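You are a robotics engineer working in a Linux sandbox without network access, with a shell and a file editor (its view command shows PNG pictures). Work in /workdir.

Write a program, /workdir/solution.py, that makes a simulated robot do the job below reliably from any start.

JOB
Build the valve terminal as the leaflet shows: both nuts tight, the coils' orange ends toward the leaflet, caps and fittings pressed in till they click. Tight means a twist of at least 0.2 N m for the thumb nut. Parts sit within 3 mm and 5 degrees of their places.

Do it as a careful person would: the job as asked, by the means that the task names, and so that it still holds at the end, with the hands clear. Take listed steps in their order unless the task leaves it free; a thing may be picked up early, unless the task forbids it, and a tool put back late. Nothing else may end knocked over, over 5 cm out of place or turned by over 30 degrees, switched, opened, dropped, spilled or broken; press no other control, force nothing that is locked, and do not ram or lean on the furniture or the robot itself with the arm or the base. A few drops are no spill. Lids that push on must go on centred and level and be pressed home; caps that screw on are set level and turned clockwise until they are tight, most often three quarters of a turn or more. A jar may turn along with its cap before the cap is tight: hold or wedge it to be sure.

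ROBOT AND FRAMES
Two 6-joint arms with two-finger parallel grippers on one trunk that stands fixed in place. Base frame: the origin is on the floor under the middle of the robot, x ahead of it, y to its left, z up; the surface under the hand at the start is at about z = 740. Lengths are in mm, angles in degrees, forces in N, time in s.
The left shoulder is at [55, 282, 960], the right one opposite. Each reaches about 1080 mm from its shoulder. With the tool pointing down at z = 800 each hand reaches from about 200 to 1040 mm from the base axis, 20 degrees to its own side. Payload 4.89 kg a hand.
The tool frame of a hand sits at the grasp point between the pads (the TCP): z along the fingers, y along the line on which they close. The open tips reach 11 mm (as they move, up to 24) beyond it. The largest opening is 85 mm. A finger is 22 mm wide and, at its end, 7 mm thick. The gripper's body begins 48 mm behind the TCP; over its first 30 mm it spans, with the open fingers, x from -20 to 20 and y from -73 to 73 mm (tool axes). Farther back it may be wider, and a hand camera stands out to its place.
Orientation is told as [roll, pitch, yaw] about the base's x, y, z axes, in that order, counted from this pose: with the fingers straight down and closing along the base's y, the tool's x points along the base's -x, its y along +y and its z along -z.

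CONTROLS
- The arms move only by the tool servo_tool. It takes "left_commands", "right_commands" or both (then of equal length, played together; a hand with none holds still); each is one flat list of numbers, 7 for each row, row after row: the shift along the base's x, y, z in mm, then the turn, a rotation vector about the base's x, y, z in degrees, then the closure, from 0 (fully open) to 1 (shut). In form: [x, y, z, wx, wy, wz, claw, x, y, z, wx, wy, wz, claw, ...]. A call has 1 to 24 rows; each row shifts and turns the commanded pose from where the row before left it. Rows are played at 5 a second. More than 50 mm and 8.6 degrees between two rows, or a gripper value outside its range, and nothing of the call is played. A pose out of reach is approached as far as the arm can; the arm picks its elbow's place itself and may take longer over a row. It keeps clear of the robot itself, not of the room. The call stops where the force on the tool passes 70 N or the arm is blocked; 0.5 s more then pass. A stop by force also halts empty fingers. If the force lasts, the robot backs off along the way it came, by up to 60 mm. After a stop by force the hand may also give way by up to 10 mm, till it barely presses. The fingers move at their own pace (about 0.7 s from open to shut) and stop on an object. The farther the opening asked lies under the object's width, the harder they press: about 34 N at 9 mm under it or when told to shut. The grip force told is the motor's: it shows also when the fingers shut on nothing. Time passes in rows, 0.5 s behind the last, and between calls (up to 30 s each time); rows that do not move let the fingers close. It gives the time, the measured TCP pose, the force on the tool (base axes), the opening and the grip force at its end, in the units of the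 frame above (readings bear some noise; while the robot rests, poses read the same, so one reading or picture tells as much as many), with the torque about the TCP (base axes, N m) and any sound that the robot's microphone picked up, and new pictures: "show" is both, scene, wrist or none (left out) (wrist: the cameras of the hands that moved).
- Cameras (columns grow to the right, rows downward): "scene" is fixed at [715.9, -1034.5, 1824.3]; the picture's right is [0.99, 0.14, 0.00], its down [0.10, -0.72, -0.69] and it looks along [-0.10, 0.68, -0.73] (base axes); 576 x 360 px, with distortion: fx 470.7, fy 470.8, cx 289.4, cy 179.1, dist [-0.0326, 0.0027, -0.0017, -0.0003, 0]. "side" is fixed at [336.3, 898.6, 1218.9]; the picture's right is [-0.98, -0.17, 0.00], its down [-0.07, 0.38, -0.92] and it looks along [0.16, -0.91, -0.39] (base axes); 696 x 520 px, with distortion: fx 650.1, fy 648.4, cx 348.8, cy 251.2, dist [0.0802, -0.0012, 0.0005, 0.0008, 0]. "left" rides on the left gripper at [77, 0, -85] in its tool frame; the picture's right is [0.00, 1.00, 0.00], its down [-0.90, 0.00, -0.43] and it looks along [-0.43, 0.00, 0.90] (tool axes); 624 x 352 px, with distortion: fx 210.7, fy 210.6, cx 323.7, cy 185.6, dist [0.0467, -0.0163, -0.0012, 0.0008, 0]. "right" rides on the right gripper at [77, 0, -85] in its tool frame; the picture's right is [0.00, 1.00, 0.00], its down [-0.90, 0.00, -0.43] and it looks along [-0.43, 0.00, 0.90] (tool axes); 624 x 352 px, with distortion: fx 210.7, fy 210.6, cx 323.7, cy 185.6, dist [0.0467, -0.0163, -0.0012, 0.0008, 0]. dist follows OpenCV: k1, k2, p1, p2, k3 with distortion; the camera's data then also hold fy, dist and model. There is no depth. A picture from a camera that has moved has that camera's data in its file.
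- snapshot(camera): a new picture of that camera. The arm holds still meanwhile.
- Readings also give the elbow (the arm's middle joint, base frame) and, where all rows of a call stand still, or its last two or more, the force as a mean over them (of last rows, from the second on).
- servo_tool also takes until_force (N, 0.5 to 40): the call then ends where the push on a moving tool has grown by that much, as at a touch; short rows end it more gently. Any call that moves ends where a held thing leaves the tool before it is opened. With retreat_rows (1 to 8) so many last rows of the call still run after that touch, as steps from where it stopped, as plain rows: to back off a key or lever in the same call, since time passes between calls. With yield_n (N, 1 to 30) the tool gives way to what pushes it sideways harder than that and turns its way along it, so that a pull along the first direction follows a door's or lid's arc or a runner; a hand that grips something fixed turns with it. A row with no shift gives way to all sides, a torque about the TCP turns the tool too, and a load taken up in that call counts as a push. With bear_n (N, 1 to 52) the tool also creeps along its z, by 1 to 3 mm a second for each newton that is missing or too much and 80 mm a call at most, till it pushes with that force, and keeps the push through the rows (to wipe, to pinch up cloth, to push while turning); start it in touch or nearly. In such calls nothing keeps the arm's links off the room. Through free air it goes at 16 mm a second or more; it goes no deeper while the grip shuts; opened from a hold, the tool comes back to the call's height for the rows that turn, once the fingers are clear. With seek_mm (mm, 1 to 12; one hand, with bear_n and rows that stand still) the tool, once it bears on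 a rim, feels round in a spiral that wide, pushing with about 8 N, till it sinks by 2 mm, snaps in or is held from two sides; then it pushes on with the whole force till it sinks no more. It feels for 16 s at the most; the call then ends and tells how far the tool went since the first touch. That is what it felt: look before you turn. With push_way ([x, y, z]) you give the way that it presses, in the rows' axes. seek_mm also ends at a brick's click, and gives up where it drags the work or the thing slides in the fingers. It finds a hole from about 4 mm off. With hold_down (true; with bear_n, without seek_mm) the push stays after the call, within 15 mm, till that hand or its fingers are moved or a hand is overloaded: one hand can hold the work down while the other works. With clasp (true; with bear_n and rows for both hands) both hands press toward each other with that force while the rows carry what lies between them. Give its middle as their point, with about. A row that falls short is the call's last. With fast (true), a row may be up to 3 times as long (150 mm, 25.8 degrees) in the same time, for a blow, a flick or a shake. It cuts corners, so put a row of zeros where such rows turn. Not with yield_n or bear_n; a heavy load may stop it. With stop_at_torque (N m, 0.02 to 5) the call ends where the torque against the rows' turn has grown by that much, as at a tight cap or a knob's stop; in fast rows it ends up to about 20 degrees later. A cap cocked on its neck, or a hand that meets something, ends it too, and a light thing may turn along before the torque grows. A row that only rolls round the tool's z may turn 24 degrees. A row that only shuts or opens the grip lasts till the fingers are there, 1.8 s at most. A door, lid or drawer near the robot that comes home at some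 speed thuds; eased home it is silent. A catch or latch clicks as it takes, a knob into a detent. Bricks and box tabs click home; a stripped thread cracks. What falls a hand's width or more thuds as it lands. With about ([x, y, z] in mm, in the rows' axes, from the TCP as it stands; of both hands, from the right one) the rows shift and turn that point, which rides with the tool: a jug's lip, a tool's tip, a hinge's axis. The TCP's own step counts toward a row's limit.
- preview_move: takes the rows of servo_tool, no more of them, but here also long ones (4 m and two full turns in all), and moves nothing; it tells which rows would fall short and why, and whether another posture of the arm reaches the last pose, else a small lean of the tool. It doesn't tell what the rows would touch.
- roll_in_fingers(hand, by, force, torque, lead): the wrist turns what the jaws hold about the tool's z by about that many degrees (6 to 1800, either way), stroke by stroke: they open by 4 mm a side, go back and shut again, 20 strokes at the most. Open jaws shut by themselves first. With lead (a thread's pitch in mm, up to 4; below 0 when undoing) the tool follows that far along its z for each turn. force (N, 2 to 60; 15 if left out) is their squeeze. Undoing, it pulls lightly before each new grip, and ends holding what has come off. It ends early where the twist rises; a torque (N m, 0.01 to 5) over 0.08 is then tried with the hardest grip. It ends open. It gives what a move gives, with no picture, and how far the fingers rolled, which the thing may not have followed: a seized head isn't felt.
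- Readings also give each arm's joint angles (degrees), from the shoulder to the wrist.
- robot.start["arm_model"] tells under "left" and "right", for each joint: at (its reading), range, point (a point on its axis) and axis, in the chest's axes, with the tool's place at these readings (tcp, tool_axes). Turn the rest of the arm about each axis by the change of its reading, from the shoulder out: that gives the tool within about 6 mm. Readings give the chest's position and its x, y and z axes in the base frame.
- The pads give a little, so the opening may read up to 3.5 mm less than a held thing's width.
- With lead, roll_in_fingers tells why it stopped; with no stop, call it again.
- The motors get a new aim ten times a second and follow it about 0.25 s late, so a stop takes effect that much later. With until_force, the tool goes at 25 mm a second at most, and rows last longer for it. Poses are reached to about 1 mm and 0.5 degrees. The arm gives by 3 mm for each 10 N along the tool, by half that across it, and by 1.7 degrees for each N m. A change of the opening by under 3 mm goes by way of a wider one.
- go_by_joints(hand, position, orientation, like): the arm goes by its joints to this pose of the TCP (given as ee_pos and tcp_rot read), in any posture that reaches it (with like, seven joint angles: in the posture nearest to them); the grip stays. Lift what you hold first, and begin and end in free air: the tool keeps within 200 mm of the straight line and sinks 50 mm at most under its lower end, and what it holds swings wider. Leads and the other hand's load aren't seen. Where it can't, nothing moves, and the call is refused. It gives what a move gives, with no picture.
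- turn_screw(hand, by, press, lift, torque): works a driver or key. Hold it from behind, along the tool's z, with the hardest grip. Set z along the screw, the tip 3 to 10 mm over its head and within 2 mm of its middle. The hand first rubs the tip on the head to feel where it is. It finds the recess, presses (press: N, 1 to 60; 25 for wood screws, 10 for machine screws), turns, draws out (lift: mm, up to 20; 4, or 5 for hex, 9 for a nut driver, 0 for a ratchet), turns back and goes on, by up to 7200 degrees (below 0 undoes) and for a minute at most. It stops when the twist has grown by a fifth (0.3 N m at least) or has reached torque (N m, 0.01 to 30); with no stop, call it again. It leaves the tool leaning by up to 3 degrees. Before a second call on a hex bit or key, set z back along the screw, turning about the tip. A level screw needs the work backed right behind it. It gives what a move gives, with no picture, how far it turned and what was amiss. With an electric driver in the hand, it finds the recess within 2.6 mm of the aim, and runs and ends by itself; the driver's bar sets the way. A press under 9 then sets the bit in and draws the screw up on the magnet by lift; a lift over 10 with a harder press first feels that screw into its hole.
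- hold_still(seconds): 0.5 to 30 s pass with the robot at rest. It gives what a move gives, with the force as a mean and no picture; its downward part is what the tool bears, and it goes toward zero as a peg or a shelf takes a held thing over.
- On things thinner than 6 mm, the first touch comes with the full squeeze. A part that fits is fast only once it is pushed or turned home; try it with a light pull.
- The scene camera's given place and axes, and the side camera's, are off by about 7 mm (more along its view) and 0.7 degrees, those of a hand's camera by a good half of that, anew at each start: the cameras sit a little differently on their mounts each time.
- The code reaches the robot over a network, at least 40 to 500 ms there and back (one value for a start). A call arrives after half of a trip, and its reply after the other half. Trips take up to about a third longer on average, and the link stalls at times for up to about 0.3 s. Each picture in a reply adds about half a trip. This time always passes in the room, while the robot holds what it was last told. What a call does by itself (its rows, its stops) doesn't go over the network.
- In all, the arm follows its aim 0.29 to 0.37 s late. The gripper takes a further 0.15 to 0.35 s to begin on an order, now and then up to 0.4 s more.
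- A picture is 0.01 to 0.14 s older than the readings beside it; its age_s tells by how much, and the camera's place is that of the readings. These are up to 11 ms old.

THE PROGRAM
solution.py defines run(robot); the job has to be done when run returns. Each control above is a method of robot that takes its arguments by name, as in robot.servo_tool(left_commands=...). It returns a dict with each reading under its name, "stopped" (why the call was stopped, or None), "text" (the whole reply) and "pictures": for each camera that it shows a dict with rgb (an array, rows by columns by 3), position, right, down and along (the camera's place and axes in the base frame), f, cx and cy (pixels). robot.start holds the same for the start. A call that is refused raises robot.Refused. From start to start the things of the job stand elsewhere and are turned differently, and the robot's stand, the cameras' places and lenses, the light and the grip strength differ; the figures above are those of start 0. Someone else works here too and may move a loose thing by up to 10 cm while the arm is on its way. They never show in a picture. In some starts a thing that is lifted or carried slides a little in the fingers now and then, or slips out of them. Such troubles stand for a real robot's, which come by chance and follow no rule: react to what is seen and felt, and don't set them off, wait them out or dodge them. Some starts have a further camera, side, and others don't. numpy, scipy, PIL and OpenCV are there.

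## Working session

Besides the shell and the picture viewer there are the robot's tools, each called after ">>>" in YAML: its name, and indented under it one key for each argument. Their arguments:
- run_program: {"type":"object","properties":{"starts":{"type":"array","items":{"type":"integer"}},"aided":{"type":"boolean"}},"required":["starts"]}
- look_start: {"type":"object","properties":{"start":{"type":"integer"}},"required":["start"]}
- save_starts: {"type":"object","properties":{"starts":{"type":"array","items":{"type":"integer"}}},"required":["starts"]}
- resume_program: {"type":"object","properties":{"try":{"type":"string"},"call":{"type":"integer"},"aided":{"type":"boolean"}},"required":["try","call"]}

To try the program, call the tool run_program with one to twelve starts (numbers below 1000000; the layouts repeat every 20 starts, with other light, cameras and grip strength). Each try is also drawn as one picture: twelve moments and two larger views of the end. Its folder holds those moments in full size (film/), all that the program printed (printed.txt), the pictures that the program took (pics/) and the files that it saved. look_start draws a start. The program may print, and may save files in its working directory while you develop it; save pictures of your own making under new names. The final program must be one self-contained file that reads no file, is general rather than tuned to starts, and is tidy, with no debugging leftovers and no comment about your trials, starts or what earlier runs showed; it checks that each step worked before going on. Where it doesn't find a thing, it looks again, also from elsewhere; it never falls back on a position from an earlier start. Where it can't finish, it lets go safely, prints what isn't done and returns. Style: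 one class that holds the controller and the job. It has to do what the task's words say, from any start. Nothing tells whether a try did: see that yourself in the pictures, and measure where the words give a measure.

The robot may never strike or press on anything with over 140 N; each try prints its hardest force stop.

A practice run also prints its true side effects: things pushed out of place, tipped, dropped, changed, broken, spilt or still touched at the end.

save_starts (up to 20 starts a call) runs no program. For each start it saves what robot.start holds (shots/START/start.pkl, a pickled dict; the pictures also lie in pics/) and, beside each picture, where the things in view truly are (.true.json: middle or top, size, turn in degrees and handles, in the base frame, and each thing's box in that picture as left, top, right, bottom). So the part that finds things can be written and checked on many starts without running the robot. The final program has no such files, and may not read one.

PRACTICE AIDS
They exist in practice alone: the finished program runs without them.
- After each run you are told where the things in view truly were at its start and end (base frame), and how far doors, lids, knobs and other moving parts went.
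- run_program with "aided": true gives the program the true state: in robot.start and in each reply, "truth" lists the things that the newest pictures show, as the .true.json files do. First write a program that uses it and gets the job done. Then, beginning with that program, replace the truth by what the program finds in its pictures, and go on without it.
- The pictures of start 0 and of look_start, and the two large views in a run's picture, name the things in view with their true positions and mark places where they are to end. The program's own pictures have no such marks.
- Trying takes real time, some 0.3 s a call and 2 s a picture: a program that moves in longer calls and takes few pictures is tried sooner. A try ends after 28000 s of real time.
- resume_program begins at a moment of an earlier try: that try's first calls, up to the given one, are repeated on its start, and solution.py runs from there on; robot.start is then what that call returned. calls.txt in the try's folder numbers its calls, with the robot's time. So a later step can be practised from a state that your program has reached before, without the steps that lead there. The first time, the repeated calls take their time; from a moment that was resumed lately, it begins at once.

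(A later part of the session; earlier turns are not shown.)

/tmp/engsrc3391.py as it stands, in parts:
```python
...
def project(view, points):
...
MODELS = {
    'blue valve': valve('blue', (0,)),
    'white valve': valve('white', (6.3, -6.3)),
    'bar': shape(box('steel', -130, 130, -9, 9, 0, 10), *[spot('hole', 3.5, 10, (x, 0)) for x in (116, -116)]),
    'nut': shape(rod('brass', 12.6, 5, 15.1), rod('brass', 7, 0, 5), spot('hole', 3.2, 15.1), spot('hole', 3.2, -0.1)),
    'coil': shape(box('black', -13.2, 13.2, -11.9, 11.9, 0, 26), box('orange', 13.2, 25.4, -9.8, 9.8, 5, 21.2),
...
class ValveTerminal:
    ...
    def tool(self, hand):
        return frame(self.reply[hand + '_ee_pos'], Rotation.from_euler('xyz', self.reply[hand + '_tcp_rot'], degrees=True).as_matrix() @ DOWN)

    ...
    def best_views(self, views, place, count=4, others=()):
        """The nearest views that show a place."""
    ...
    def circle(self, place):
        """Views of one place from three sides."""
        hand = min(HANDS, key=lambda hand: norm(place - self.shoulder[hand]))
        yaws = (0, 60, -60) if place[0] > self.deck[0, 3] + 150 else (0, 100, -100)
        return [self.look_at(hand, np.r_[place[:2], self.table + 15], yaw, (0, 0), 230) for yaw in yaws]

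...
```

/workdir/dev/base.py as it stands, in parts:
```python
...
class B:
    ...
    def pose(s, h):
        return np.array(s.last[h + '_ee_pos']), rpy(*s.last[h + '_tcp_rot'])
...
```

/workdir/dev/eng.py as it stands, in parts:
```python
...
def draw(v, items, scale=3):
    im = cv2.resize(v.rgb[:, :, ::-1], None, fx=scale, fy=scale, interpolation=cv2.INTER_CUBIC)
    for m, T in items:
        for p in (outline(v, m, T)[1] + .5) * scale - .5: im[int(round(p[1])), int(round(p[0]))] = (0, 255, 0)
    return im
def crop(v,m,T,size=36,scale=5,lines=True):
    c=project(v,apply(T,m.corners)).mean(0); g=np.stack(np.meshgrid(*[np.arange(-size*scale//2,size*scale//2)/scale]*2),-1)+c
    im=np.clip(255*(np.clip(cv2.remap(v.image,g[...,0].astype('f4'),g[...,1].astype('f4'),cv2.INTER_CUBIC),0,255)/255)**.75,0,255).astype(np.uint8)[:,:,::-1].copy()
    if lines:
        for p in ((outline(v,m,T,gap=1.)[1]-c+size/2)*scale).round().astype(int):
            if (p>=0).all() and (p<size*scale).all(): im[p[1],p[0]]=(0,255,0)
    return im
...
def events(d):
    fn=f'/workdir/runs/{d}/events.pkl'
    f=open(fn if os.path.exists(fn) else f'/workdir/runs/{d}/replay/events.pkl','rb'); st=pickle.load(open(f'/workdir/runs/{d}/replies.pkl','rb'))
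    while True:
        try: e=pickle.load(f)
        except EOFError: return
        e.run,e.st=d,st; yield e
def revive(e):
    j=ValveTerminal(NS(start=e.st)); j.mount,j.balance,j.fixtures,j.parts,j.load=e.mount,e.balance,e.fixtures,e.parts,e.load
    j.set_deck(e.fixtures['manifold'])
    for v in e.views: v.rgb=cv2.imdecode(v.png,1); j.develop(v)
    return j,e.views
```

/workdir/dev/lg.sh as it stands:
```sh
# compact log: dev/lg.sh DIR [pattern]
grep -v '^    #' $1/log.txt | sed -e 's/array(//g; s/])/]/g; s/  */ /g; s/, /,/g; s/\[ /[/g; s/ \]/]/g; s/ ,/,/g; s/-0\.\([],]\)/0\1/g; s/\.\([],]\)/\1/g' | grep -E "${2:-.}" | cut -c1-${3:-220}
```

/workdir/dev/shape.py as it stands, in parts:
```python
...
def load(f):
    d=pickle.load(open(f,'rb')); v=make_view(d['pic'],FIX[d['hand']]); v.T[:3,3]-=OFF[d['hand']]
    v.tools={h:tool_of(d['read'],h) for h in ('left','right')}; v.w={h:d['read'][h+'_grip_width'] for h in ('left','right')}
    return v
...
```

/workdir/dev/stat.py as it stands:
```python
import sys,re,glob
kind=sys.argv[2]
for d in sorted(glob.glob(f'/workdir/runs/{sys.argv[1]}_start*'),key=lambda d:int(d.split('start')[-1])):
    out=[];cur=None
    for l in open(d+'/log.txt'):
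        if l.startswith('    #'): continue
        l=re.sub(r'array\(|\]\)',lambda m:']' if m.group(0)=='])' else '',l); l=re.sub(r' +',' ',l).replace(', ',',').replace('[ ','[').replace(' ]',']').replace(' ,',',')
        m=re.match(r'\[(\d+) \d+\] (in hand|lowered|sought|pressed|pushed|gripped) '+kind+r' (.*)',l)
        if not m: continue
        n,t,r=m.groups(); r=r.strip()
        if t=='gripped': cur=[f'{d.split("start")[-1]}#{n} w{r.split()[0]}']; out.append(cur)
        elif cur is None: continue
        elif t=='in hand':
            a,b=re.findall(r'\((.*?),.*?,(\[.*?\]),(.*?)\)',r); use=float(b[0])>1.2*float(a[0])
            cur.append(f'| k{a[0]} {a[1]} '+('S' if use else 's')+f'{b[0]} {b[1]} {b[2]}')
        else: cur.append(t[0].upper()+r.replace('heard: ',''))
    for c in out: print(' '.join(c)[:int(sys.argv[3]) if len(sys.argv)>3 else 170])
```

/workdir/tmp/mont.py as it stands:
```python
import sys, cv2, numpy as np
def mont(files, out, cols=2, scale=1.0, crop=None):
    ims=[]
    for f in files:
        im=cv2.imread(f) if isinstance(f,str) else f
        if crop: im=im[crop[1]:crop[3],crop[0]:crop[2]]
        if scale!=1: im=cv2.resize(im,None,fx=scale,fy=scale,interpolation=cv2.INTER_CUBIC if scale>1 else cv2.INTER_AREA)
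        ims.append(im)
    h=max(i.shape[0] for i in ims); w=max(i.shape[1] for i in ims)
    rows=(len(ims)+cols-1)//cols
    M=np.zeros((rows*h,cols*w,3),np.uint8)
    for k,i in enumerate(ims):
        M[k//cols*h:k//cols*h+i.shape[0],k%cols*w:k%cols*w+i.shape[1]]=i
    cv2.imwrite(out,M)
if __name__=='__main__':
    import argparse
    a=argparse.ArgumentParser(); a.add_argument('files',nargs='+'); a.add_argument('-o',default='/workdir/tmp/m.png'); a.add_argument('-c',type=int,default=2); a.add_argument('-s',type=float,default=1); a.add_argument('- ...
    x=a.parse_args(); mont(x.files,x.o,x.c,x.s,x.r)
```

View /workdir/tmp/a.png

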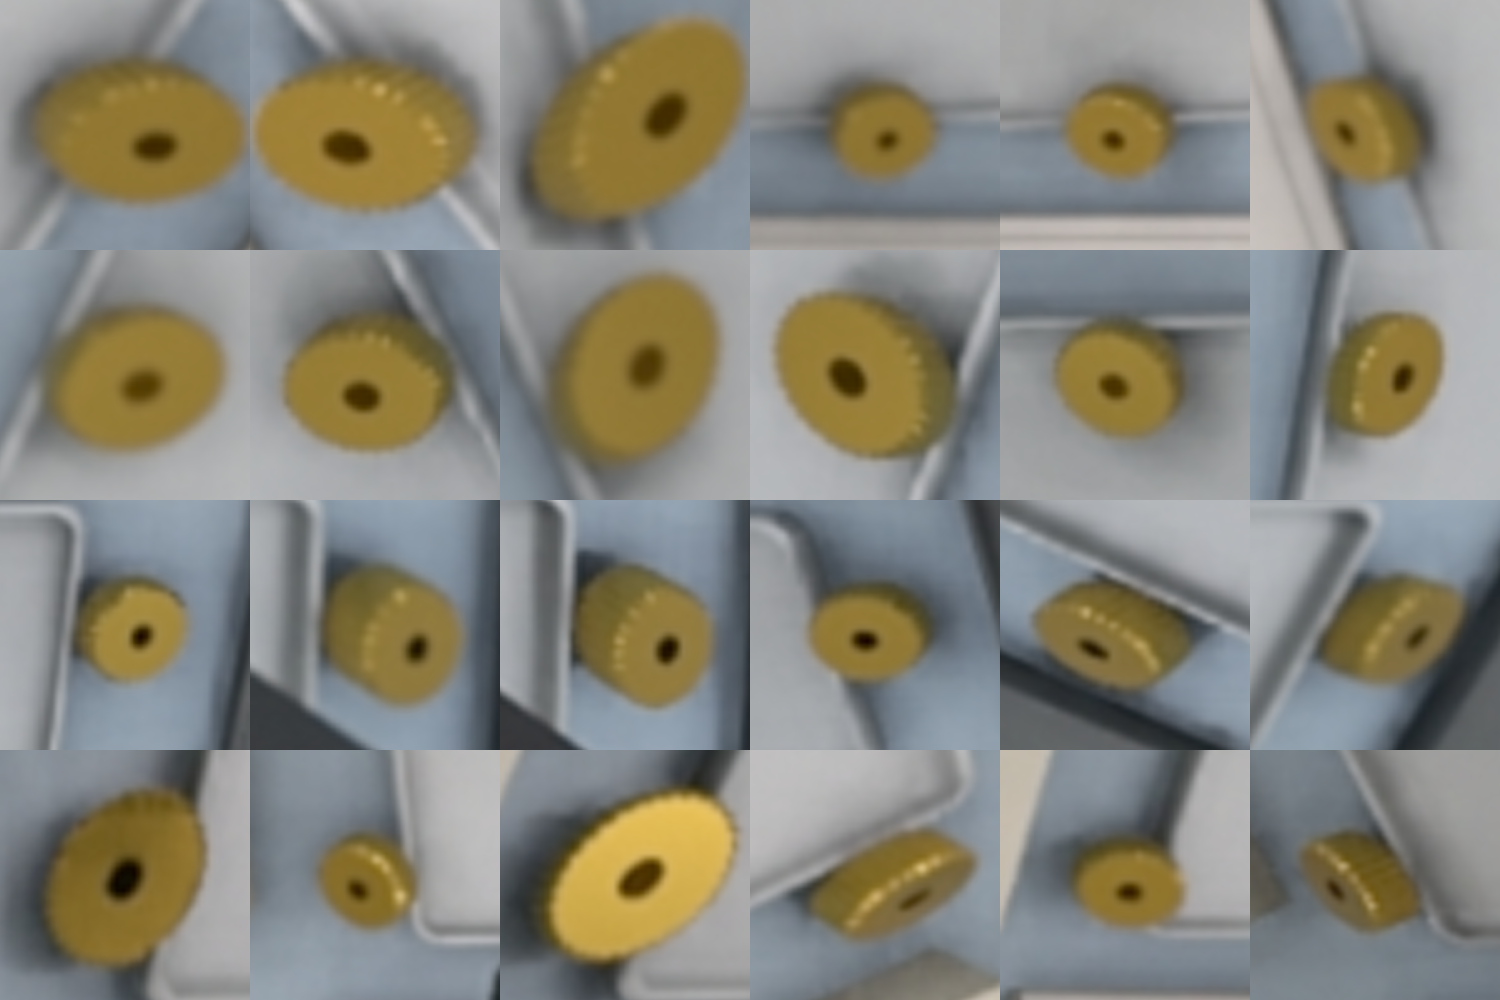

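View /workdir/runs/013_start11/film.png

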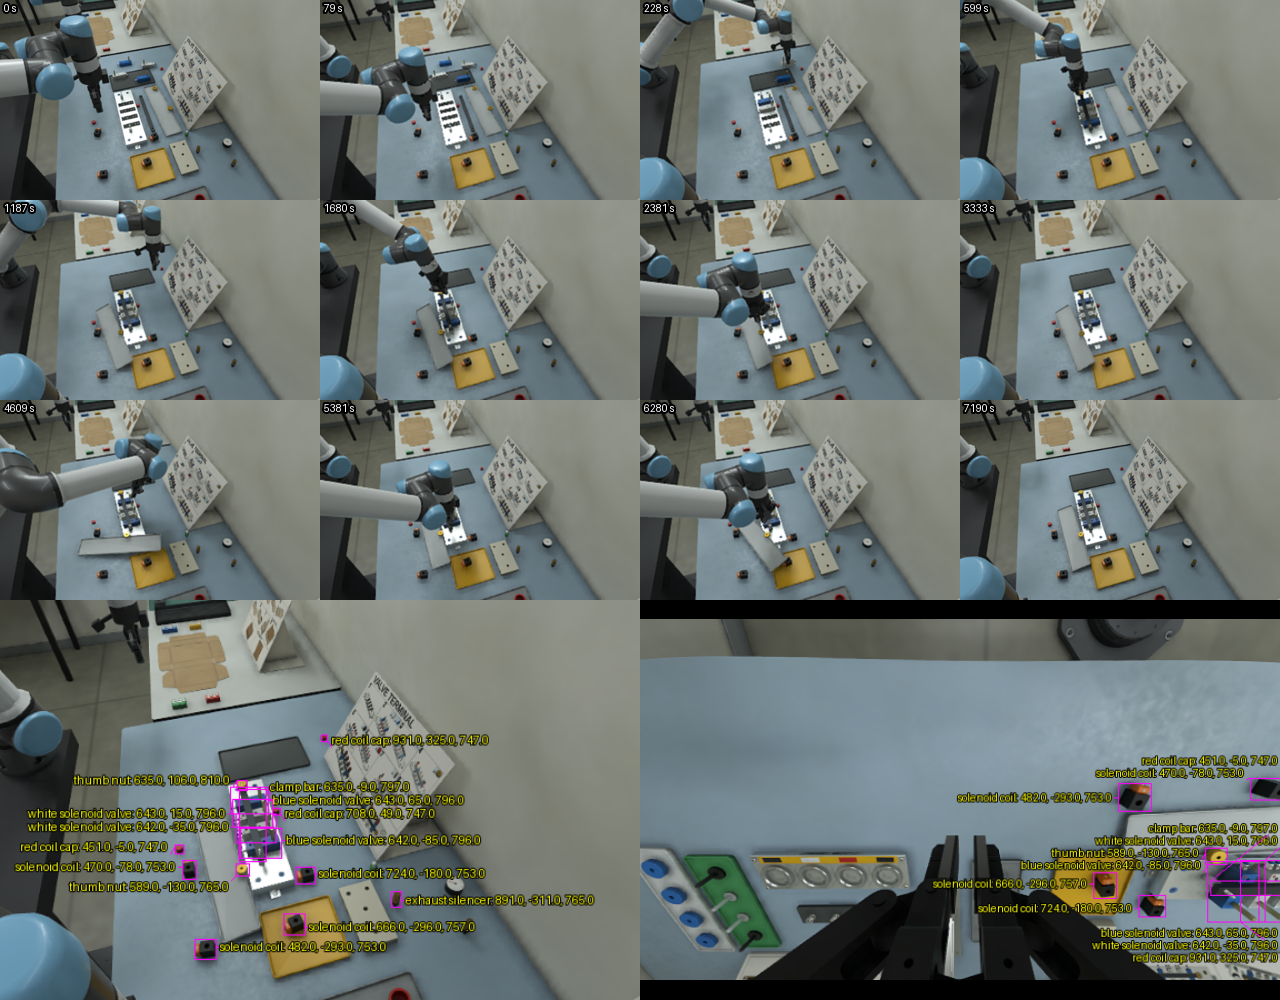

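```bash
cd /workdir
sh dev/lg.sh runs/013_start7 'Trouble|coil|survey' 200 | sed -n '14,48p'; sed -n '/#21[0-6] /p' runs/013_start7/log.txt | cut -c1-260
```

```text
[207 1191] plan coil ('right',4.3,[727,-370,778],[0,0,-85],[0,0,90],54)
[208 1196] confirm coil 0.83 0.68 [0.4 0.6 0]
[213 1201] gripped coil 38.8 38.6
[215 1203] PRINT Trouble: the coil slipped out of the fingers.
[289 1689] survey [597.81 39.91 763.77] coi 0.76 coi MISSING cap 1.01 cap 0.97 cap 0.97 cap 0.83 sil 0.56 sil 0.53 gau 0.74 gre 0.70
[289 1695] plan coil ('right',4.7,[612,-176,781],[0,0,-80],[0,0,90],54)
[291 1719] confirm coil 0.74 0.64 [0.3 0.2 0]
[295 1724] gripped coil 38.7 38.6
[298 1735] in hand coil (0.43,0.55,[-0.3,0,0],0.0) (0.43,0.56,[0.1,0,-0.6],-0.0)
[301 1741] lowered coil -0.4 
[304 1744] inspect coil [0.51 0.68 0.09]
[304 1744] PRINT Trouble: no coil is to be seen.
[382 2169] survey [597.81 39.91 763.77] coi MISSING cap 1.03 cap 1.01 cap 0.97 cap 0.85 sil 0.55 sil 0.53 gau 0.72 gre 0.64
[382 2169] PRINT Trouble: no coil is to be seen.
[464 2623] survey [597.81 39.91 763.77] coi MISSING cap 1.06 cap 1.03 cap 0.93 cap 0.81 sil 0.58 sil 0.51 gau 0.71 gre 0.63
[464 2623] PRINT Trouble: no coil is to be seen.
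[541 3161] survey [597.81 39.91 763.77] coi MISSING cap 0.98 cap 0.95 cap 0.95 cap 0.74 sil 0.55 sil 0.52 gau 0.72 gre 0.63
[541 3161] PRINT Trouble: no coil is to be seen.
[618 3774] survey [597.81 39.91 763.77] coi 0.32(628,24,847 t90) cap 1.04 cap 1.04 cap 1.01 cap 0.78 sil 0.59 sil 0.51 gau 0.71 gre 0.64
[618 3775] plan coil ('right',11.2,[629,-10,860],[45,1,-89],[0,-45,0],39)
[619 3807] confirm coil 0.16 0.49 [-2.4 -1.9 0]
[619 3807] PRINT Trouble: the coil is not where it was.
[708 4507] survey [597.81 39.91 763.77] coi 0.32(642,120,854 t89) cap 1.01 cap 1.00 cap 0.95 cap 0.83 sil 0.60 sil 0.50 gau 0.67 gre 0.65
[708 4507] plan coil ('right',12.2,[612,121,865],[-4,-44,180],[0,-45,0],39)
[710 4536] confirm coil 0.06 0.14 [1.6 0.5 0]
[710 4536] PRINT Trouble: the coil is not where it was.
[797 5191] survey [597.81 39.91 763.77] coi MISSING cap 1.07 cap 1.03 cap 0.92 cap 0.87 sil 0.61 sil 0.48(888,-180,739 t0) gau 0.69 gre 0.62
[797 5191] PRINT Trouble: no coil is to be seen.
[882 5766] survey [597.81 39.91 763.77] coi MISSING cap 1.00 cap 1.00 cap 0.99 cap 0.73 sil 0.60 sil 0.48(889,-180,739 t0) gau 0.69 gre 0.59
[882 5766] PRINT Trouble: no coil is to be seen.
[964 6280] survey [597.81 39.91 763.77] coi MISSING cap 1.05 cap 1.00 cap 0.96 cap 0.90 sil 0.57 sil 0.47(888,-180,739 t0) gau 0.68 gre 0.68
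[964 6280] PRINT Trouble: no coil is to be seen.
[1038 6642] survey [597.81 39.91 763.77] coi MISSING cap 1.00 cap 0.99 cap 0.99 cap 0.81 sil 0.60 sil 0.54 gau 0.71 gre 0.70
[1038 6642] PRINT Trouble: no coil is to be seen.
[1123 7142] survey [597.81 39.91 763.77] coi MISSING cap 1.06 cap 1.02 cap 1.01 cap 0.88 sil 0.57 sil 0.49(888,-180,739 t0) gau 0.70 gre 0.68
    #210 867s r servo 2  [727.1, -369.1, 792.0] [-0.1, -0.1, -85.2] F [-0.1, 0.3, 0.5] w 54.2 
    #211 868s r servo 4 {'until_force': 5} [727.6, -370.4, 777.8] [-0.1, -0.1, -85.7] F [-0.9, -0.6, 0.0] w 54.2 
    #212 869s r servo 2  [726.8, -369.9, 778.2] [-0.1, -0.1, -85.7] F [-0.2, -0.3, -1.3] w 54.2 
    #213 871s r servo 1  [726.8, -369.8, 778.3] [-0.1, -0.1, -85.7] F [-0.1, -0.3, -1.0] w 38.8 
    #214 873s r servo 5 {'until_force': 20} [726.7, -369.9, 798.8] [-0.1, -0.1, -85.7] F [0.1, 0.9, 0.0] w 38.8 
    #215 875s r servo 24  [714.2, -319.3, 879.4] [0.1, 0.1, -61.8] F [-0.5, -0.7, -1.0] w 0.0 ['stopped in row 7 (right hand): the held thing left the tool; the commanded pose is now the measured one']
    #216 876s r servo 4  [713.4, -319.4, 921.8] [0.2, 0.1, -62.5] F [0.1, 0.6, -0.3] w 0.0 
```

```bash
cd /workdir && for s in 2 6 9 17 18; do echo == $s; sh dev/lg.sh runs/013_start$s '.' 170 | grep -B5 -A1 'Trouble: the \(cap could\|bar could\|coil could\|nut is not\|silencer is not\)' ; done
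```

```text
== 2
[291 1353] lowered cap -0.1 heard: snap
[294 1357] inspect cap [0.7 1.27 -1.09]
[294 1381] plan cap ('right',3.8,[549,-57,770],[0,0,29],[0,0,75],34)
[295 1387] confirm cap 0.88 0.83 [-0. -0. 0]
[302 1395] gripped cap 0.1 18.7
[303 1397] PRINT Trouble: the cap could not be taken.
[331 1536] survey [647.88 -160.04 763.46] cap 0.91 cap 0.82 cap 0.75 sil 0.72 sil 0.69 gau 0.65 gre 0.68
== 6
[82 645] in hand blue valve (0.58,0.61,[-0.3,-0.3,0.1],-0.2) (0.59,0.62,[-0.7,-0.2,0.5],-0.5)
[87 650] lowered blue valve 0.2 
[90 653] inspect blue valve [0.64 -1.26 -0.26]
[90 663] plan bar ('left',6.9,[684,-22,769],[0,0,-90],[0,0,-90],25)
[91 667] confirm bar 0.73 0.71 [-0.2 0.2 0]
[95 671] PRINT Trouble: the bar could not be reached: the fingers met something.
[124 804] survey [597.92 -60.11 763.16] bar 0.84 nut 0.70 nut 0.66 coi 0.69 coi 0.67 coi 0.63 coi 0.57 cap 0.88 cap 0.83 cap 0.61 cap 0.59 sil 0.65 sil 0.52 gau 0.70 gre 
== 9
[193 1122] lowered coil -0.2 
[196 1126] inspect coil [0.43 -1.12 -0.48]
[196 1129] plan coil ('right',4.3,[568,-581,778],[0,0,49],[0,0,-90],54)
[197 1133] confirm coil 0.75 0.64 [0.4 0.5 0]
[200 1137] gripped coil 0.2 38.6
[201 1138] PRINT Trouble: the coil could not be taken.
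[234 1336] survey [647.85 -159.82 763.54] coi 0.76 cap 0.85 cap 0.83 cap 0.78 cap 0.77 sil 0.73 sil 0.59 gau 0.60 gre 0.61
== 17
[155 1222] drag bar right [12. 7. 0] 5.9
[158 1239] confirm bar 0.74 0.63 [0.2 0.1 0]
[169 1260] plan bar ('right',4.5,[688,-83,769],[0,0,93],[0,0,90],28)
[171 1264] confirm bar 0.77 0.72 [0. 0.1 0]
[171 1264] confirm nut 0.0 0.13 [-1.6 -0.7 0]
[171 1264] PRINT Trouble: the nut is not where it was.
[212 1584] survey [597.77 -110.14 763.54] bar 0.91 nut 0.73 nut 0.67 coi 0.70 coi 0.70 coi 0.65 coi 0.61 cap 0.80 cap 0.79 cap 0.77 cap 0.77 sil 0.58 sil 0.56 gau 0.53 gr
== 18
[468 2049] sought silencer 3.1 
[469 2059] sought silencer -11.2 
[470 2061] pressed silencer -12.8 
[473 2065] inspect silencer [0.1 -5.69 -0.61]
[475 2068] pushed silencer -4.1 
[476 2069] PRINT Trouble: the silencer is not on its seat.
[510 2219] survey [548.03 40.02 763.56] sil 0.67(531,175,771 t90) gau 0.64 gre 0.62
```

```bash
cd /workdir && cat > dev/t14.py <<'E'
exec(open('dev/eng.py').read())
e=[e for e in events('013_start7') if e.tag=='find_parts' and e.n<300][-1]
j,V=revive(e); print(e.n,len(V))
c=np.array([760,-432,757.])
vs=j.best_views(V,c,4)
ims=[]
for v in vs:
    im=draw(v,[(MODELS['surroundings'],j.deck)],3); p=(project(v,c)*3).astype(int); cv2.circle(im,tuple(p),60,(0,0,255),1)
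    im=cv2.copyMakeBorder(im,300,300,400,400,0); ims.append(im[p[1]:p[1]+600,p[0]:p[0]+800]); print(v.pose[:3,3])
cv2.imwrite('tmp/a.png',np.vstack([np.hstack(ims[i:i+2]) for i in range(0,len(ims),2)]))
E
python3 dev/t14.py
```

```text
289 63
[ 744.03 -437.1   977.07]
[ 664.44 -369.11  975.7 ]
[ 746.41 -301.79  976.61]
[ 754.64 -306.22 1004.82]
```

View /workdir/tmp/a.png

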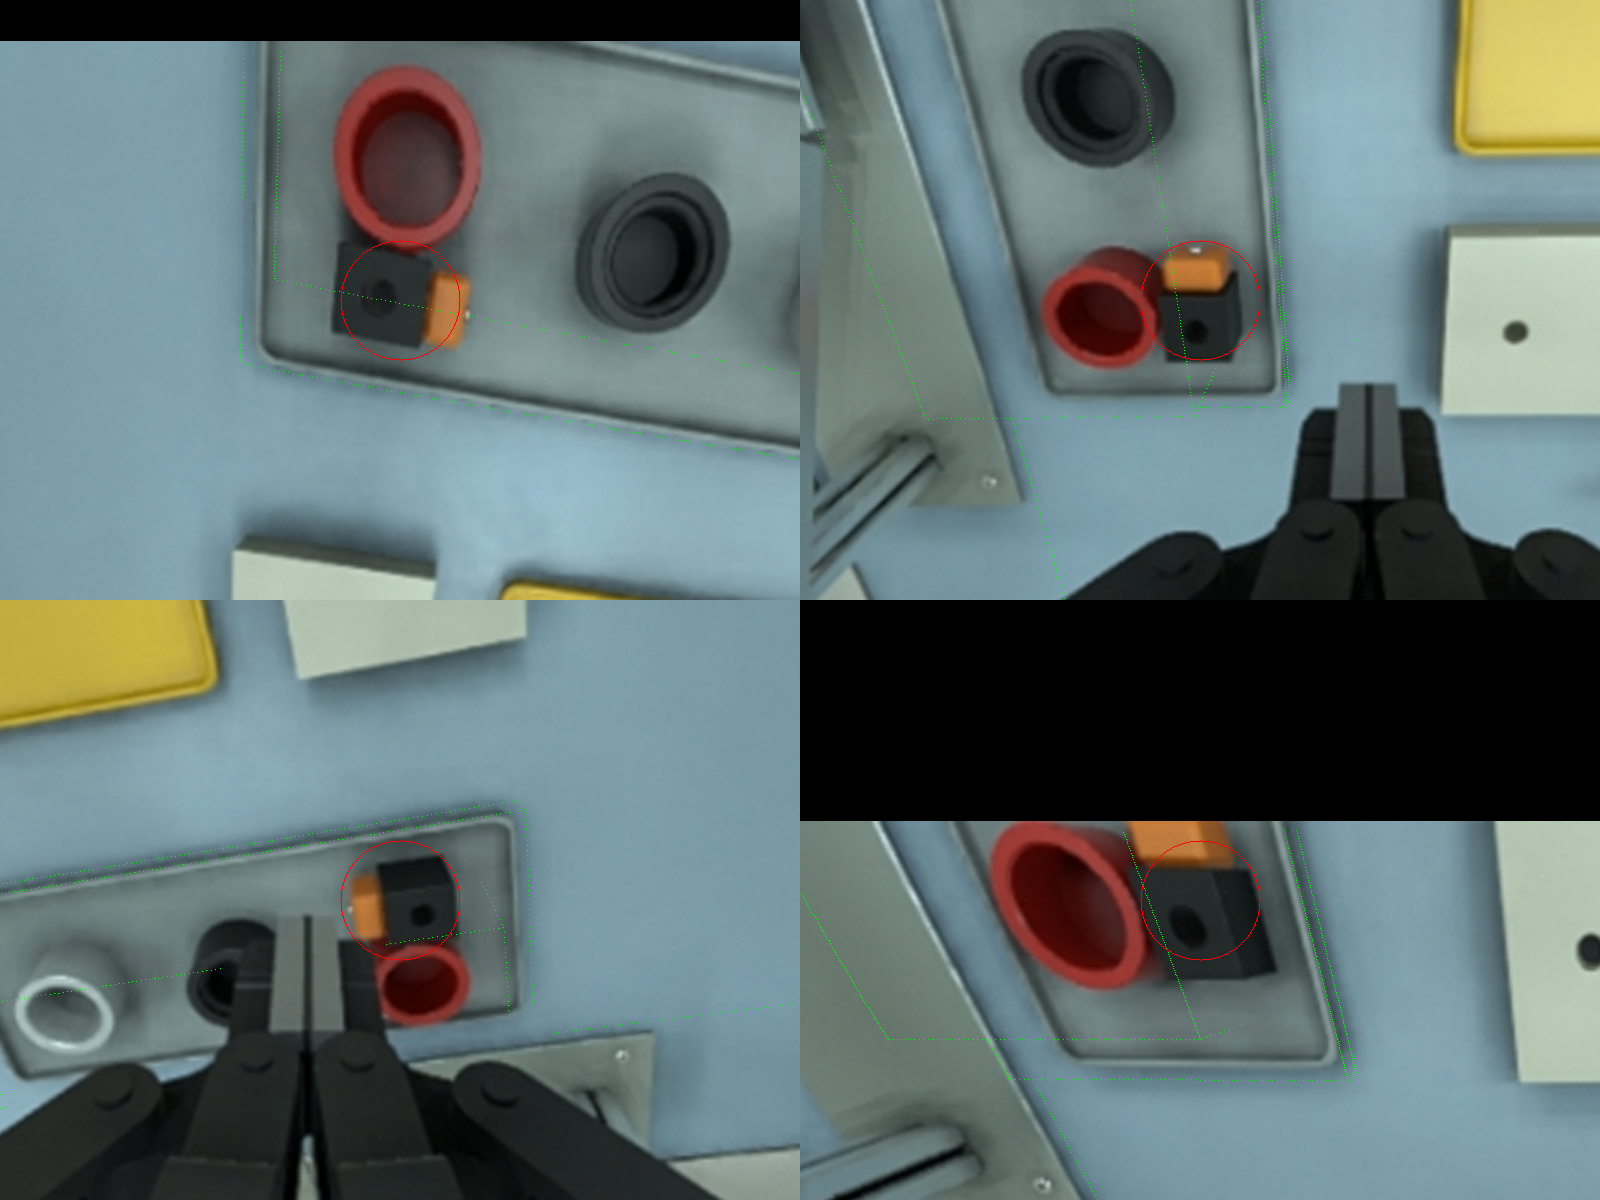

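```bash
cd /workdir && for k in silencer gauge 'green fitting' ; do echo == $k; python3 dev/stat.py 013 "$k" 150; done; echo; for k in cap 'blue valve' 'white valve'; do echo == $k; python3 dev/stat.py 013 "$k" 150 | grep ' S[0-9-]\| P' ; python3 dev/stat.py 013 "$k" 150 | wc -l; done
```

```text
== silencer
1#307 w15.8 | k0.52 [-0.8,-0.,-0.] s0.55 [-2.1,0.,1.8] 0.3 L0.7 snap
1#325 w14.0 | k0.5 [-0.,0.3,-0.] s0.5 [0.8,0.2,-1.4] 4.7 L1.6 snap
2#395 w15.5 | k0.62 [-0.5,0.,0.] s0.71 [-1.8,0.,1.7] -0.1 L0.5 snap
2#411 w14.8 | k0.41 [-0.5,0.,-0.] s0.4 [-0.7,0.,-0.1] 1.2 L0.9 snap P0.8
6#351 w15.2 | k0.51 [-0.6,0.1,0.] S0.63 [-1.9,0.,1.7] -0.4 L12.8 S-0.8 snap
6#366 w15.5 | k0.46 [-0.3,0.1,-0.] S0.56 [-2.5,0.1,3.3] 3.5 L12.8 S-0.9 snap
8#373 w14.7 | k0.67 [-0.4,0.,-0.] s0.74 [-1.8,0.,1.8] 0.3 L0.6 snap
8#387 w14.8 | k0.31 [-0.2,-0.,0.] s0.37 [-1.4,0.,1.8] -0.2 L0.6 snap P0.7
9#312 w15.6 | k0.56 [-0.6,0.1,0.] S0.68 [-1.,0.1,0.7] -1.2 L13.7 S12.0 S10.5 S9.2 | k0.26 [1.,0.1,0.] S0.61 [-3.2,0.,-2.2] 7.4 L11.7 S-2.2 snap
9#338 w14.2 | k0.26 [-0.3,0.1,0.] s0.31 [-0.7,0.1,0.7] -0.7 L0.8 snap P1.0
12#308 w15.2 | k0.68 [-0.3,0.1,-0.] s0.75 [-1.7,0.2,2.3] 1.7 L14.6 S0.8 snap
12#327 w15.7 | k0.39 [-0.6,-0.,-0.] S0.54 [0.5,0.2,-0.1] 4.1
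12#345 w14.5 | k0.35 [-0.2,0.1,0.] s0.41 [-1.1,0.1,1.9] 3.3 L1.9 snap
13#328 w15.8 | k0.6 [-0.4,0.1,0.] s0.64 [-2.3,0.1,2.7] 0.3 L0.9 snap
13#345 w14.8 | k0.47 [-0.3,0.2,0.] s0.48 [-1.3,0.1,1.7] -0.2 L0.6 snap P0.7
17#492 w15.3 | k0.52 [-0.7,-0.,-0.] S0.65 [-1.9,0.1,2.1] -1.0 L12.4 S10.7 S9.3 S8.0 | k0.3 [1.,0.1,0.] S0.6 [-4.2,-0.,-1.9] 11.9 L11.2 S-2.8 snap
17#519 w14.7 | k0.29 [-0.7,0.,-0.] s0.33 [-2.5,0.,2.7] 0.4 L0.9 snap P0.6
18#434 w15.4 | k0.54 [-0.1,-0.,0.] S0.66 [-1.5,0.,1.8] -0.3 L12.8 S-0.9 snap
18#452 w15.3 | k0.2 [-0.4,0.,0.] S0.27 [-2.7,0.1,3.] 0.9 L11.6 S10.0 S8.8 S7.2 | k0.08 [1.6,0.1,0.] S0.39 [-6.3,0.,1.] 0.2 L6.6 S5.3 S3.1 S-11.2 P-12.
18#518 w14.0 | k0.51 [-0.2,0.2,0.] S0.65 [-0.7,0.2,0.8] 5.2 L1.7 snap
== gauge
1#342 w39.7 | k0.47 [-0.5,0.3,-0.1] s0.45 [-0.3,0.3,-0.5] -0.2 L0.7 snap
2#435 w39.6 | k0.59 [-0.2,0.2,0.] s0.58 [-0.5,0.1,0.7] 0.3 L1.2 snap
6#384 w39.0 | k0.46 [-0.5,0.1,-0.] s0.48 [-0.5,0.2,-0.4] 2.4 L0.9 snap
8#409 w39.8 | k0.56 [-0.4,0.3,0.] s0.6 [-0.5,0.3,0.2] 2.9 L12.4 S1.0 snap
9#360 w39.6 | k0.52 [-0.4,0.1,-0.] s0.49 [-0.5,0.1,-0.1] 2.5 L0.7 snap
12#364 w39.8 | k0.36 [-0.7,0.2,-0.1] s0.37 [-0.3,0.3,-0.8] -1.0 L14.3 S0.4 snap
13#369 w39.4 | k0.53 [-0.3,0.4,0.] s0.56 [-0.6,0.3,0.1] 2.5 L0.7 snap
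17#539 w39.6 | k0.4 [-0.7,0.1,-0.1] s0.43 [-0.1,0.2,-0.9] 1.2 L1.0 snap
18#540 w39.1 | k0.58 [-0.9,0.3,0.] s0.58 [-1.2,0.3,0.3] -0.2 L0.9 snap
== green fitting
1#360 w17.8 | k0.31 [-0.7,0.3,-0.] s0.36 [1.8,0.2,-2.3] -11.8 L9.1 S0.1 snap
2#452 w17.9 | k0.43 [0.5,0.3,0.] s0.47 [-0.8,0.2,2.2] 1.3 L9.0 S0.1 snap P0.7
6#399 w17.6 | k0.41 [-0.3,0.2,-0.] s0.46 [2.1,0.1,-2.1] -12.2 L8.8 S0.7 snap
8#430 w17.9 | k0.49 [0.8,0.3,0.] s0.53 [0.9,0.3,0.2] 1.0 L8.5 S-0.4 snap
9#374 w18.0 | k0.38 [-0.4,0.1,-0.] S0.5 [2.3,0.,-2.5] -12.4 L12.0 S7.7 S2.5 snap
12#381 w17.8 | k0.34 [-0.2,0.1,0.] s0.37 [-2.1,0.1,2.9] 1.1 L9.4 S0.6 snap
13#385 w17.8 | k0.36 [0.,0.3,0.] S0.44 [-2.2,0.2,3.3] 1.8 L10.4 S-2.2 snap
17#559 w17.7 | k0.4 [-0.5,0.1,0.] s0.44 [0.1,0.1,1.8] -16.4 L8.5 S2.5 S-0.4 snap P0.5
18#555 w18.1 | k0.37 [-0.4,0.2,-0.] s0.43 [1.6,0.2,-1.3] -12.5 L8.5 S-0.2 snap P0.8

== cap
1#256 w18.8 | k0.46 [-0.1,0.1,0.] S0.56 [2.2,0.1,-2.9] -14.7 L5.4 S3.5 snap
1#288 w17.8 | k0.38 [0.8,0.1,0.] S0.63 [1.9,0.,-1.2] -12.2 L3.8 S1.7 snap
2#357 w18.3 | k0.48 [-0.3,0.1,-0.] S0.6 [-0.3,0.1,-0.6] 7.5 L1.7 P-0.0 snap
2#375 w18.1 | k0.4 [-0.1,0.,0.] S0.49 [-2.,0.,2.4] -1.7 L0.5 P-1.7 snap
6#278 w18.1 | k0.28 [-0.3,0.,-0.] s0.29 [-0.7,0.,0.4] -1.3 L6.7 S-0.2 snap
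6#295 w18.8 | k0.32 [-0.7,0.,-0.] S0.47 [-1.7,0.,0.7] 9.9 L0.9 P-0.9 snap
6#332 w18.6 | k0.37 [-0.3,0.1,-0.] S0.47 [-0.2,0.,-0.9] 7.5 L2.0 S0.9 snap
8#338 w18.1 | k0.58 [-0.1,0.1,-0.] s0.66 [0.7,0.1,-1.6] 8.5 L6.1 S0.3 snap
8#356 w18.5 | k0.54 [-0.,0.1,-0.] S0.65 [1.,0.1,-2.3] 6.0 L9.6 S1.1 snap
9#269 w18.9 | k0.31 [0.9,0.1,0.] S0.62 [1.5,0.,-1.1] 11.2 L8.3 S0.8 snap
12#243 w18.1 | k0.46 [-0.,-0.1,0.] S0.56 [-0.3,-0.1,-0.] 9.9 L1.3 P-0.6 snap
12#276 w18.4 | k0.17 [-0.4,0.,-0.] S0.25 [0.3,0.1,-1.6] 7.4 L7.7 S1.6 snap
13#259 w18.1 | k0.56 [0.2,0.1,0.] S0.68 [1.1,0.1,-1.4] 10.2 L9.7 S1.0 snap
13#310 w18.5 | k0.37 [-0.3,0.,-0.] S0.46 [-1.3,0.,0.8] 11.4 L1.1 P-2.4 snap
17#441 w18.7 | k0.39 [-0.5,-0.1,-0.] S0.62 [0.6,-0.1,-1.6] -0.5 L1.5 snap
37
== blue valve
2#44 w25.8 | k0.48 [-0.6,0.4,0.] s0.54 [-0.9,0.2,-1.5] 4.3 L1.8 S0.1
9#78 w8.8 | k0.63 [-0.2,0.2,0.2] s0.58 [-0.5,0.3,0.4] -1.2 L8.7 S0.3
11#30 w26.2 | k0.64 [-0.2,0.3,0.1] s0.65 [-0.2,0.3,0.4] 0.2 L8.2 S-0.2
11#91 w25.9 | k0.77 [-0.4,0.3,0.] s0.8 [-0.6,0.3,0.5] -0.7 L3.6 S-0.0
12#85 w25.9 | k0.67 [-0.1,-0.2,0.] s0.69 [-0.4,-0.2,0.4] -0.3 L7.2 S-0.2
18#126 w26.2 | k0.72 [0.2,0.1,0.1] s0.73 [-0.2,0.1,0.6] -0.4 L9.6 S0.1
25
== white valve
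2#60 w25.8 | k0.44 [0.,-0.1,0.] s0.46 [-0.7,-0.1,0.3] -1.4 L5.0 S0.0
7#76 w26.0 | k0.42 [0.1,0.,-0.] s0.45 [-0.4,0.,0.5] -1.0 L7.7 S-0.1
8#65 w25.9 | k0.39 [-0.9,0.5,-0.] S0.62 [-0.5,0.4,6.7] -1.3 L-0.0
11#51 w26.1 | k0.43 [0.6,0.3,0.] S0.57 [-0.7,0.3,1.8] -2.3 L2.5 S-0.6
13#53 w26.1 | k0.47 [-0.3,0.,-0.1] s0.49 [-0.3,0.,-0.5] -0.6 L7.3 S0.2
19#56 w25.9 | k0.46 [0.1,-0.2,-0.1] s0.47 [0.1,-0.2,-0.2] -0.4 L6.0 S-0.0
25
```

```bash
cd /workdir && for r in 012_start4 013_start8 013_start17 013_start18; do echo == $r; grep -B3 -A0 'slipped' runs/$r/log.txt | grep -v 'gripped\|--' | cut -c1-190 | sed -e 's/; the commanded.*//' ; sh dev/lg.sh runs/$r 'Trouble|survey|plan' 120 | grep -B1 -A2 slipped | grep -v 'Trouble\|--'; done
```

```text
== 012_start4
    #105 310s r servo 4  [634.9, -272.5, 793.4] [0.1, -0.1, 88.4] F [0.4, -0.2, -1.0] w 18.0 
    #106 312s r servo 9 {'show': 'wrist'} [561.8, -202.7, 875.2] [-0.4, 0.4, 89.4] F [-0.7, 0.6, 0.1] w 0.0 ['stopped in row 7 (right hand): the held thing left the tool
[106 437] PRINT Trouble: the bar slipped out of the fingers.
    #156 486s r servo 4  [720.5, -257.4, 798.7] [0.1, 0.2, -0.3] F [0.2, -0.2, 0.3] w 26.8 
    #157 488s r servo 12 {'show': 'wrist'} [638.0, -161.0, 874.3] [0.0, 0.0, 13.4] F [-1.0, -0.4, -0.9] w 0.0 ['stopped in row 7 (right hand): the held thing left the tool
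[157 625] PRINT Trouble: the nut slipped out of the fingers.
[96 421] plan bar ('right',4.1,[636,-273,769],[0,0,88],[0,0,90],31.0)
[134 561] survey [548.08 -159.56 763.54] {'leaflet': 0.49,'long tray': 0.34,'dark tray': 0.41,'yellow tray': 0.52,'rack'
[134 562] plan bar ('right',3.9,[642,-268,769],[0,0,90],[0,0,90],31.0)
[150 611] plan nut ('right',3.1,[720,-257,774],[0,0,0],[0,0,30],41.2145)
[231 900] survey [548.08 -159.56 763.54] {'leaflet': 0.46,'long tray': 0.45,'dark tray': 0.46,'yellow tray': 0.58,'rack'
== 013_start8
    #138 541s r servo 1  [517.0, -199.4, 770.5] [0.0, 0.1, 10.3] F [-0.4, 0.3, 0.2] w 26.8 
    #139 543s r servo 5 {'until_force': 20} [516.9, -199.5, 789.9] [0.0, 0.0, 10.3] F [0.0, -0.1, -0.2] w 0.0 
[139 695] PRINT Trouble: the nut slipped out of the fingers.
    #179 737s r servo 5 {'until_force': 20} [516.0, -197.7, 789.8] [0.2, -0.2, 9.5] F [0.3, -0.2, -0.1] w 26.5 
    #180 740s r servo 7 {'show': 'wrist'} [584.6, -225.6, 857.2] [0.2, 0.2, 0.1] F [0.6, -0.6, -0.4] w 0.0 ['heard: thud', 'stopped in row 7 (right hand): the held thing left the tool; the c
[180 972] PRINT Trouble: the nut slipped out of the fingers.
[131 687] plan nut ('right',2.7,[517,-200,770],[0,0,10],[0,0,0],40)
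[172 949] survey [598.14 -109.6 763.57] nut 0.63 coi 0.86 coi 0.77 coi 0.72 coi 0.71 cap 1.02 cap 0.97 cap 0.93 cap 0.82
[172 951] plan nut ('right',2.5,[516,-198,770],[0,0,9],[0,0,0],40)
[208 1096] survey [598.14 -109.6 763.57] nut 0.76 coi 0.83 coi 0.83 coi 0.71 coi 0.70 cap 0.99 cap 0.97 cap 0.90 cap 0.8
[208 1100] plan nut ('right',3.2,[409,-263,770],[0,0,-3],[0,0,0],38)
== 013_start17
    #66 266s l servo 5 {'until_force': 20} [463.4, -13.9, 791.4] [0.3, -0.2, -31.2] F [-0.7, 0.3, -1.2] w 26.1 
    #67 269s l servo 9 {'show': 'wrist'} [597.1, -85.1, 823.2] [0.3, 0.4, 0.0] F [-1.0, 0.1, 0.5] w 0.0 ['stopped in row 9 (left hand): the held thing left the tool
[67 766] PRINT Trouble: the white valve slipped out of the fingers.
    #220 907s r servo 5 {'until_force': 20} [688.6, -80.9, 788.4] [-0.1, 0.0, 93.1] F [0.7, 0.8, -0.7] w 18.0 
    #221 909s r servo 8 {'show': 'wrist'} [588.0, -110.0, 868.7] [-0.5, 0.0, 90.1] F [0.1, -0.3, 0.7] w 0.1 ['stopped in row 7 (right hand): the held thing left the tool
[221 1620] PRINT Trouble: the bar slipped out of the fingers.
[60 755] plan white valve ('left',2.1,[463,-14,771],[0,0,-31],[0,0,0],41)
[109 1075] survey [597.77 -110.14 763.54] whi 0.75 whi 0.68 blu 0.72 bar 0.81 nut 0.73 nut 0.66 coi 0.70 coi 0.69 coi 0.
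[109 1078] plan white valve ('right',2.0,[485,-24,771],[0,0,-32],[0,0,0],41)
[212 1585] plan bar ('right',4.5,[688,-83,769],[0,0,93],[0,0,90],28)
[258 1862] survey [597.77 -110.14 763.54] bar 0.81 nut 0.73 nut 0.69 coi 0.70 coi 0.66 coi 0.62 coi 0.54 cap 0.78 cap 0.
[258 1863] plan bar None
== 013_start18
    #32 125s l servo 5 {'until_force': 20} [399.0, 326.4, 802.9] [0.1, -0.2, -59.9] F [0.1, 0.6, -1.9] w 26.0 
    #33 127s l servo 14 {'show': 'wrist'} [500.3, 191.0, 881.3] [0.3, 0.3, -21.7] F [-1.5, 0.5, 0.5] w 0.0 ['heard: thud', 'stopped in row 9 (left hand): the held thing left the tool; the co
[33 379] PRINT Trouble: the blue valve slipped out of the fingers.
    #183 587s r servo 5 {'until_force': 20} [614.4, -366.2, 791.5] [-0.1, -14.9, -88.9] F [0.1, -0.3, -0.7] w 26.6 
    #184 589s r servo 24  [598.3, -278.4, 876.4] [-2.5, -10.4, -65.3] F [0.4, -1.1, -0.2] w 0.0 ['stopped in row 8 (right hand): the held thing left the tool
[184 1050] PRINT Trouble: the nut slipped out of the fingers.
[24 357] plan blue valve ('left',2.4,[398,326,783],[0,0,-60],[0,0,0],41)
[61 724] survey [548.03 40.02 763.56] blu 0.77 whi 0.76 whi 0.66 blu 0.69 bar 0.76 nut 0.66 nut 0.56 coi 0.69 coi 0.69 c
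[61 730] plan blue valve ('left',2.3,[419,309,783],[0,0,-53],[0,0,0],41)
[175 1037] plan nut ('right',4.5,[615,-367,771],[-15,0,-90],[11,-11,45],40)
[220 1240] survey [548.03 40.02 763.56] nut 0.79 nut 0.69 coi 0.75 coi 0.72 coi 0.70 coi 0.67 cap 1.00 cap 0.79 cap 0.74
[220 1246] plan nut ('right',4.4,[606,-364,772],[-15,-1,-85],[11,-11,45],40)
```

```bash
cd /workdir && cat > dev/grips.py <<'E'
# collects all check_grip events of runs into tmp/grips.pkl
exec(open('dev/eng.py').read())
out=[]
for d in sorted(glob.glob('runs/013_start*')):
    d=d.split('/')[1]
    for e in events(d):
        if e.n>700: break
        if e.tag=='check_grip': out.append(e)
pickle.dump(out,open('tmp/grips.pkl','wb')); print(len(out))
E
python3 dev/grips.py; cat > dev/t14.py <<'E'
exec(open('dev/eng.py').read())
G=pickle.load(open('tmp/grips.pkl','rb'))
rows=[]
for kind,runs in (('cap',('1','9','17')),('silencer',('6','18','1')),('green fitting',('1','9','13')),('nut',('1','2','13'))):
    r=[]
    for s in runs:
        e=[e for e in G if e.run==f'013_start{s}' and e.load.part.kind==kind][0]
        j,V=revive(e); P=V[0].tool@e.load.grip
        r+=[crop(V[0],MODELS[kind],P,64,4,False),crop(V[0],MODELS[kind],P,64,4)]
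    rows.append(np.hstack(r))
cv2.imwrite('tmp/a.png',np.vstack(rows))
E
python3 dev/t14.py
```

```text
207
```

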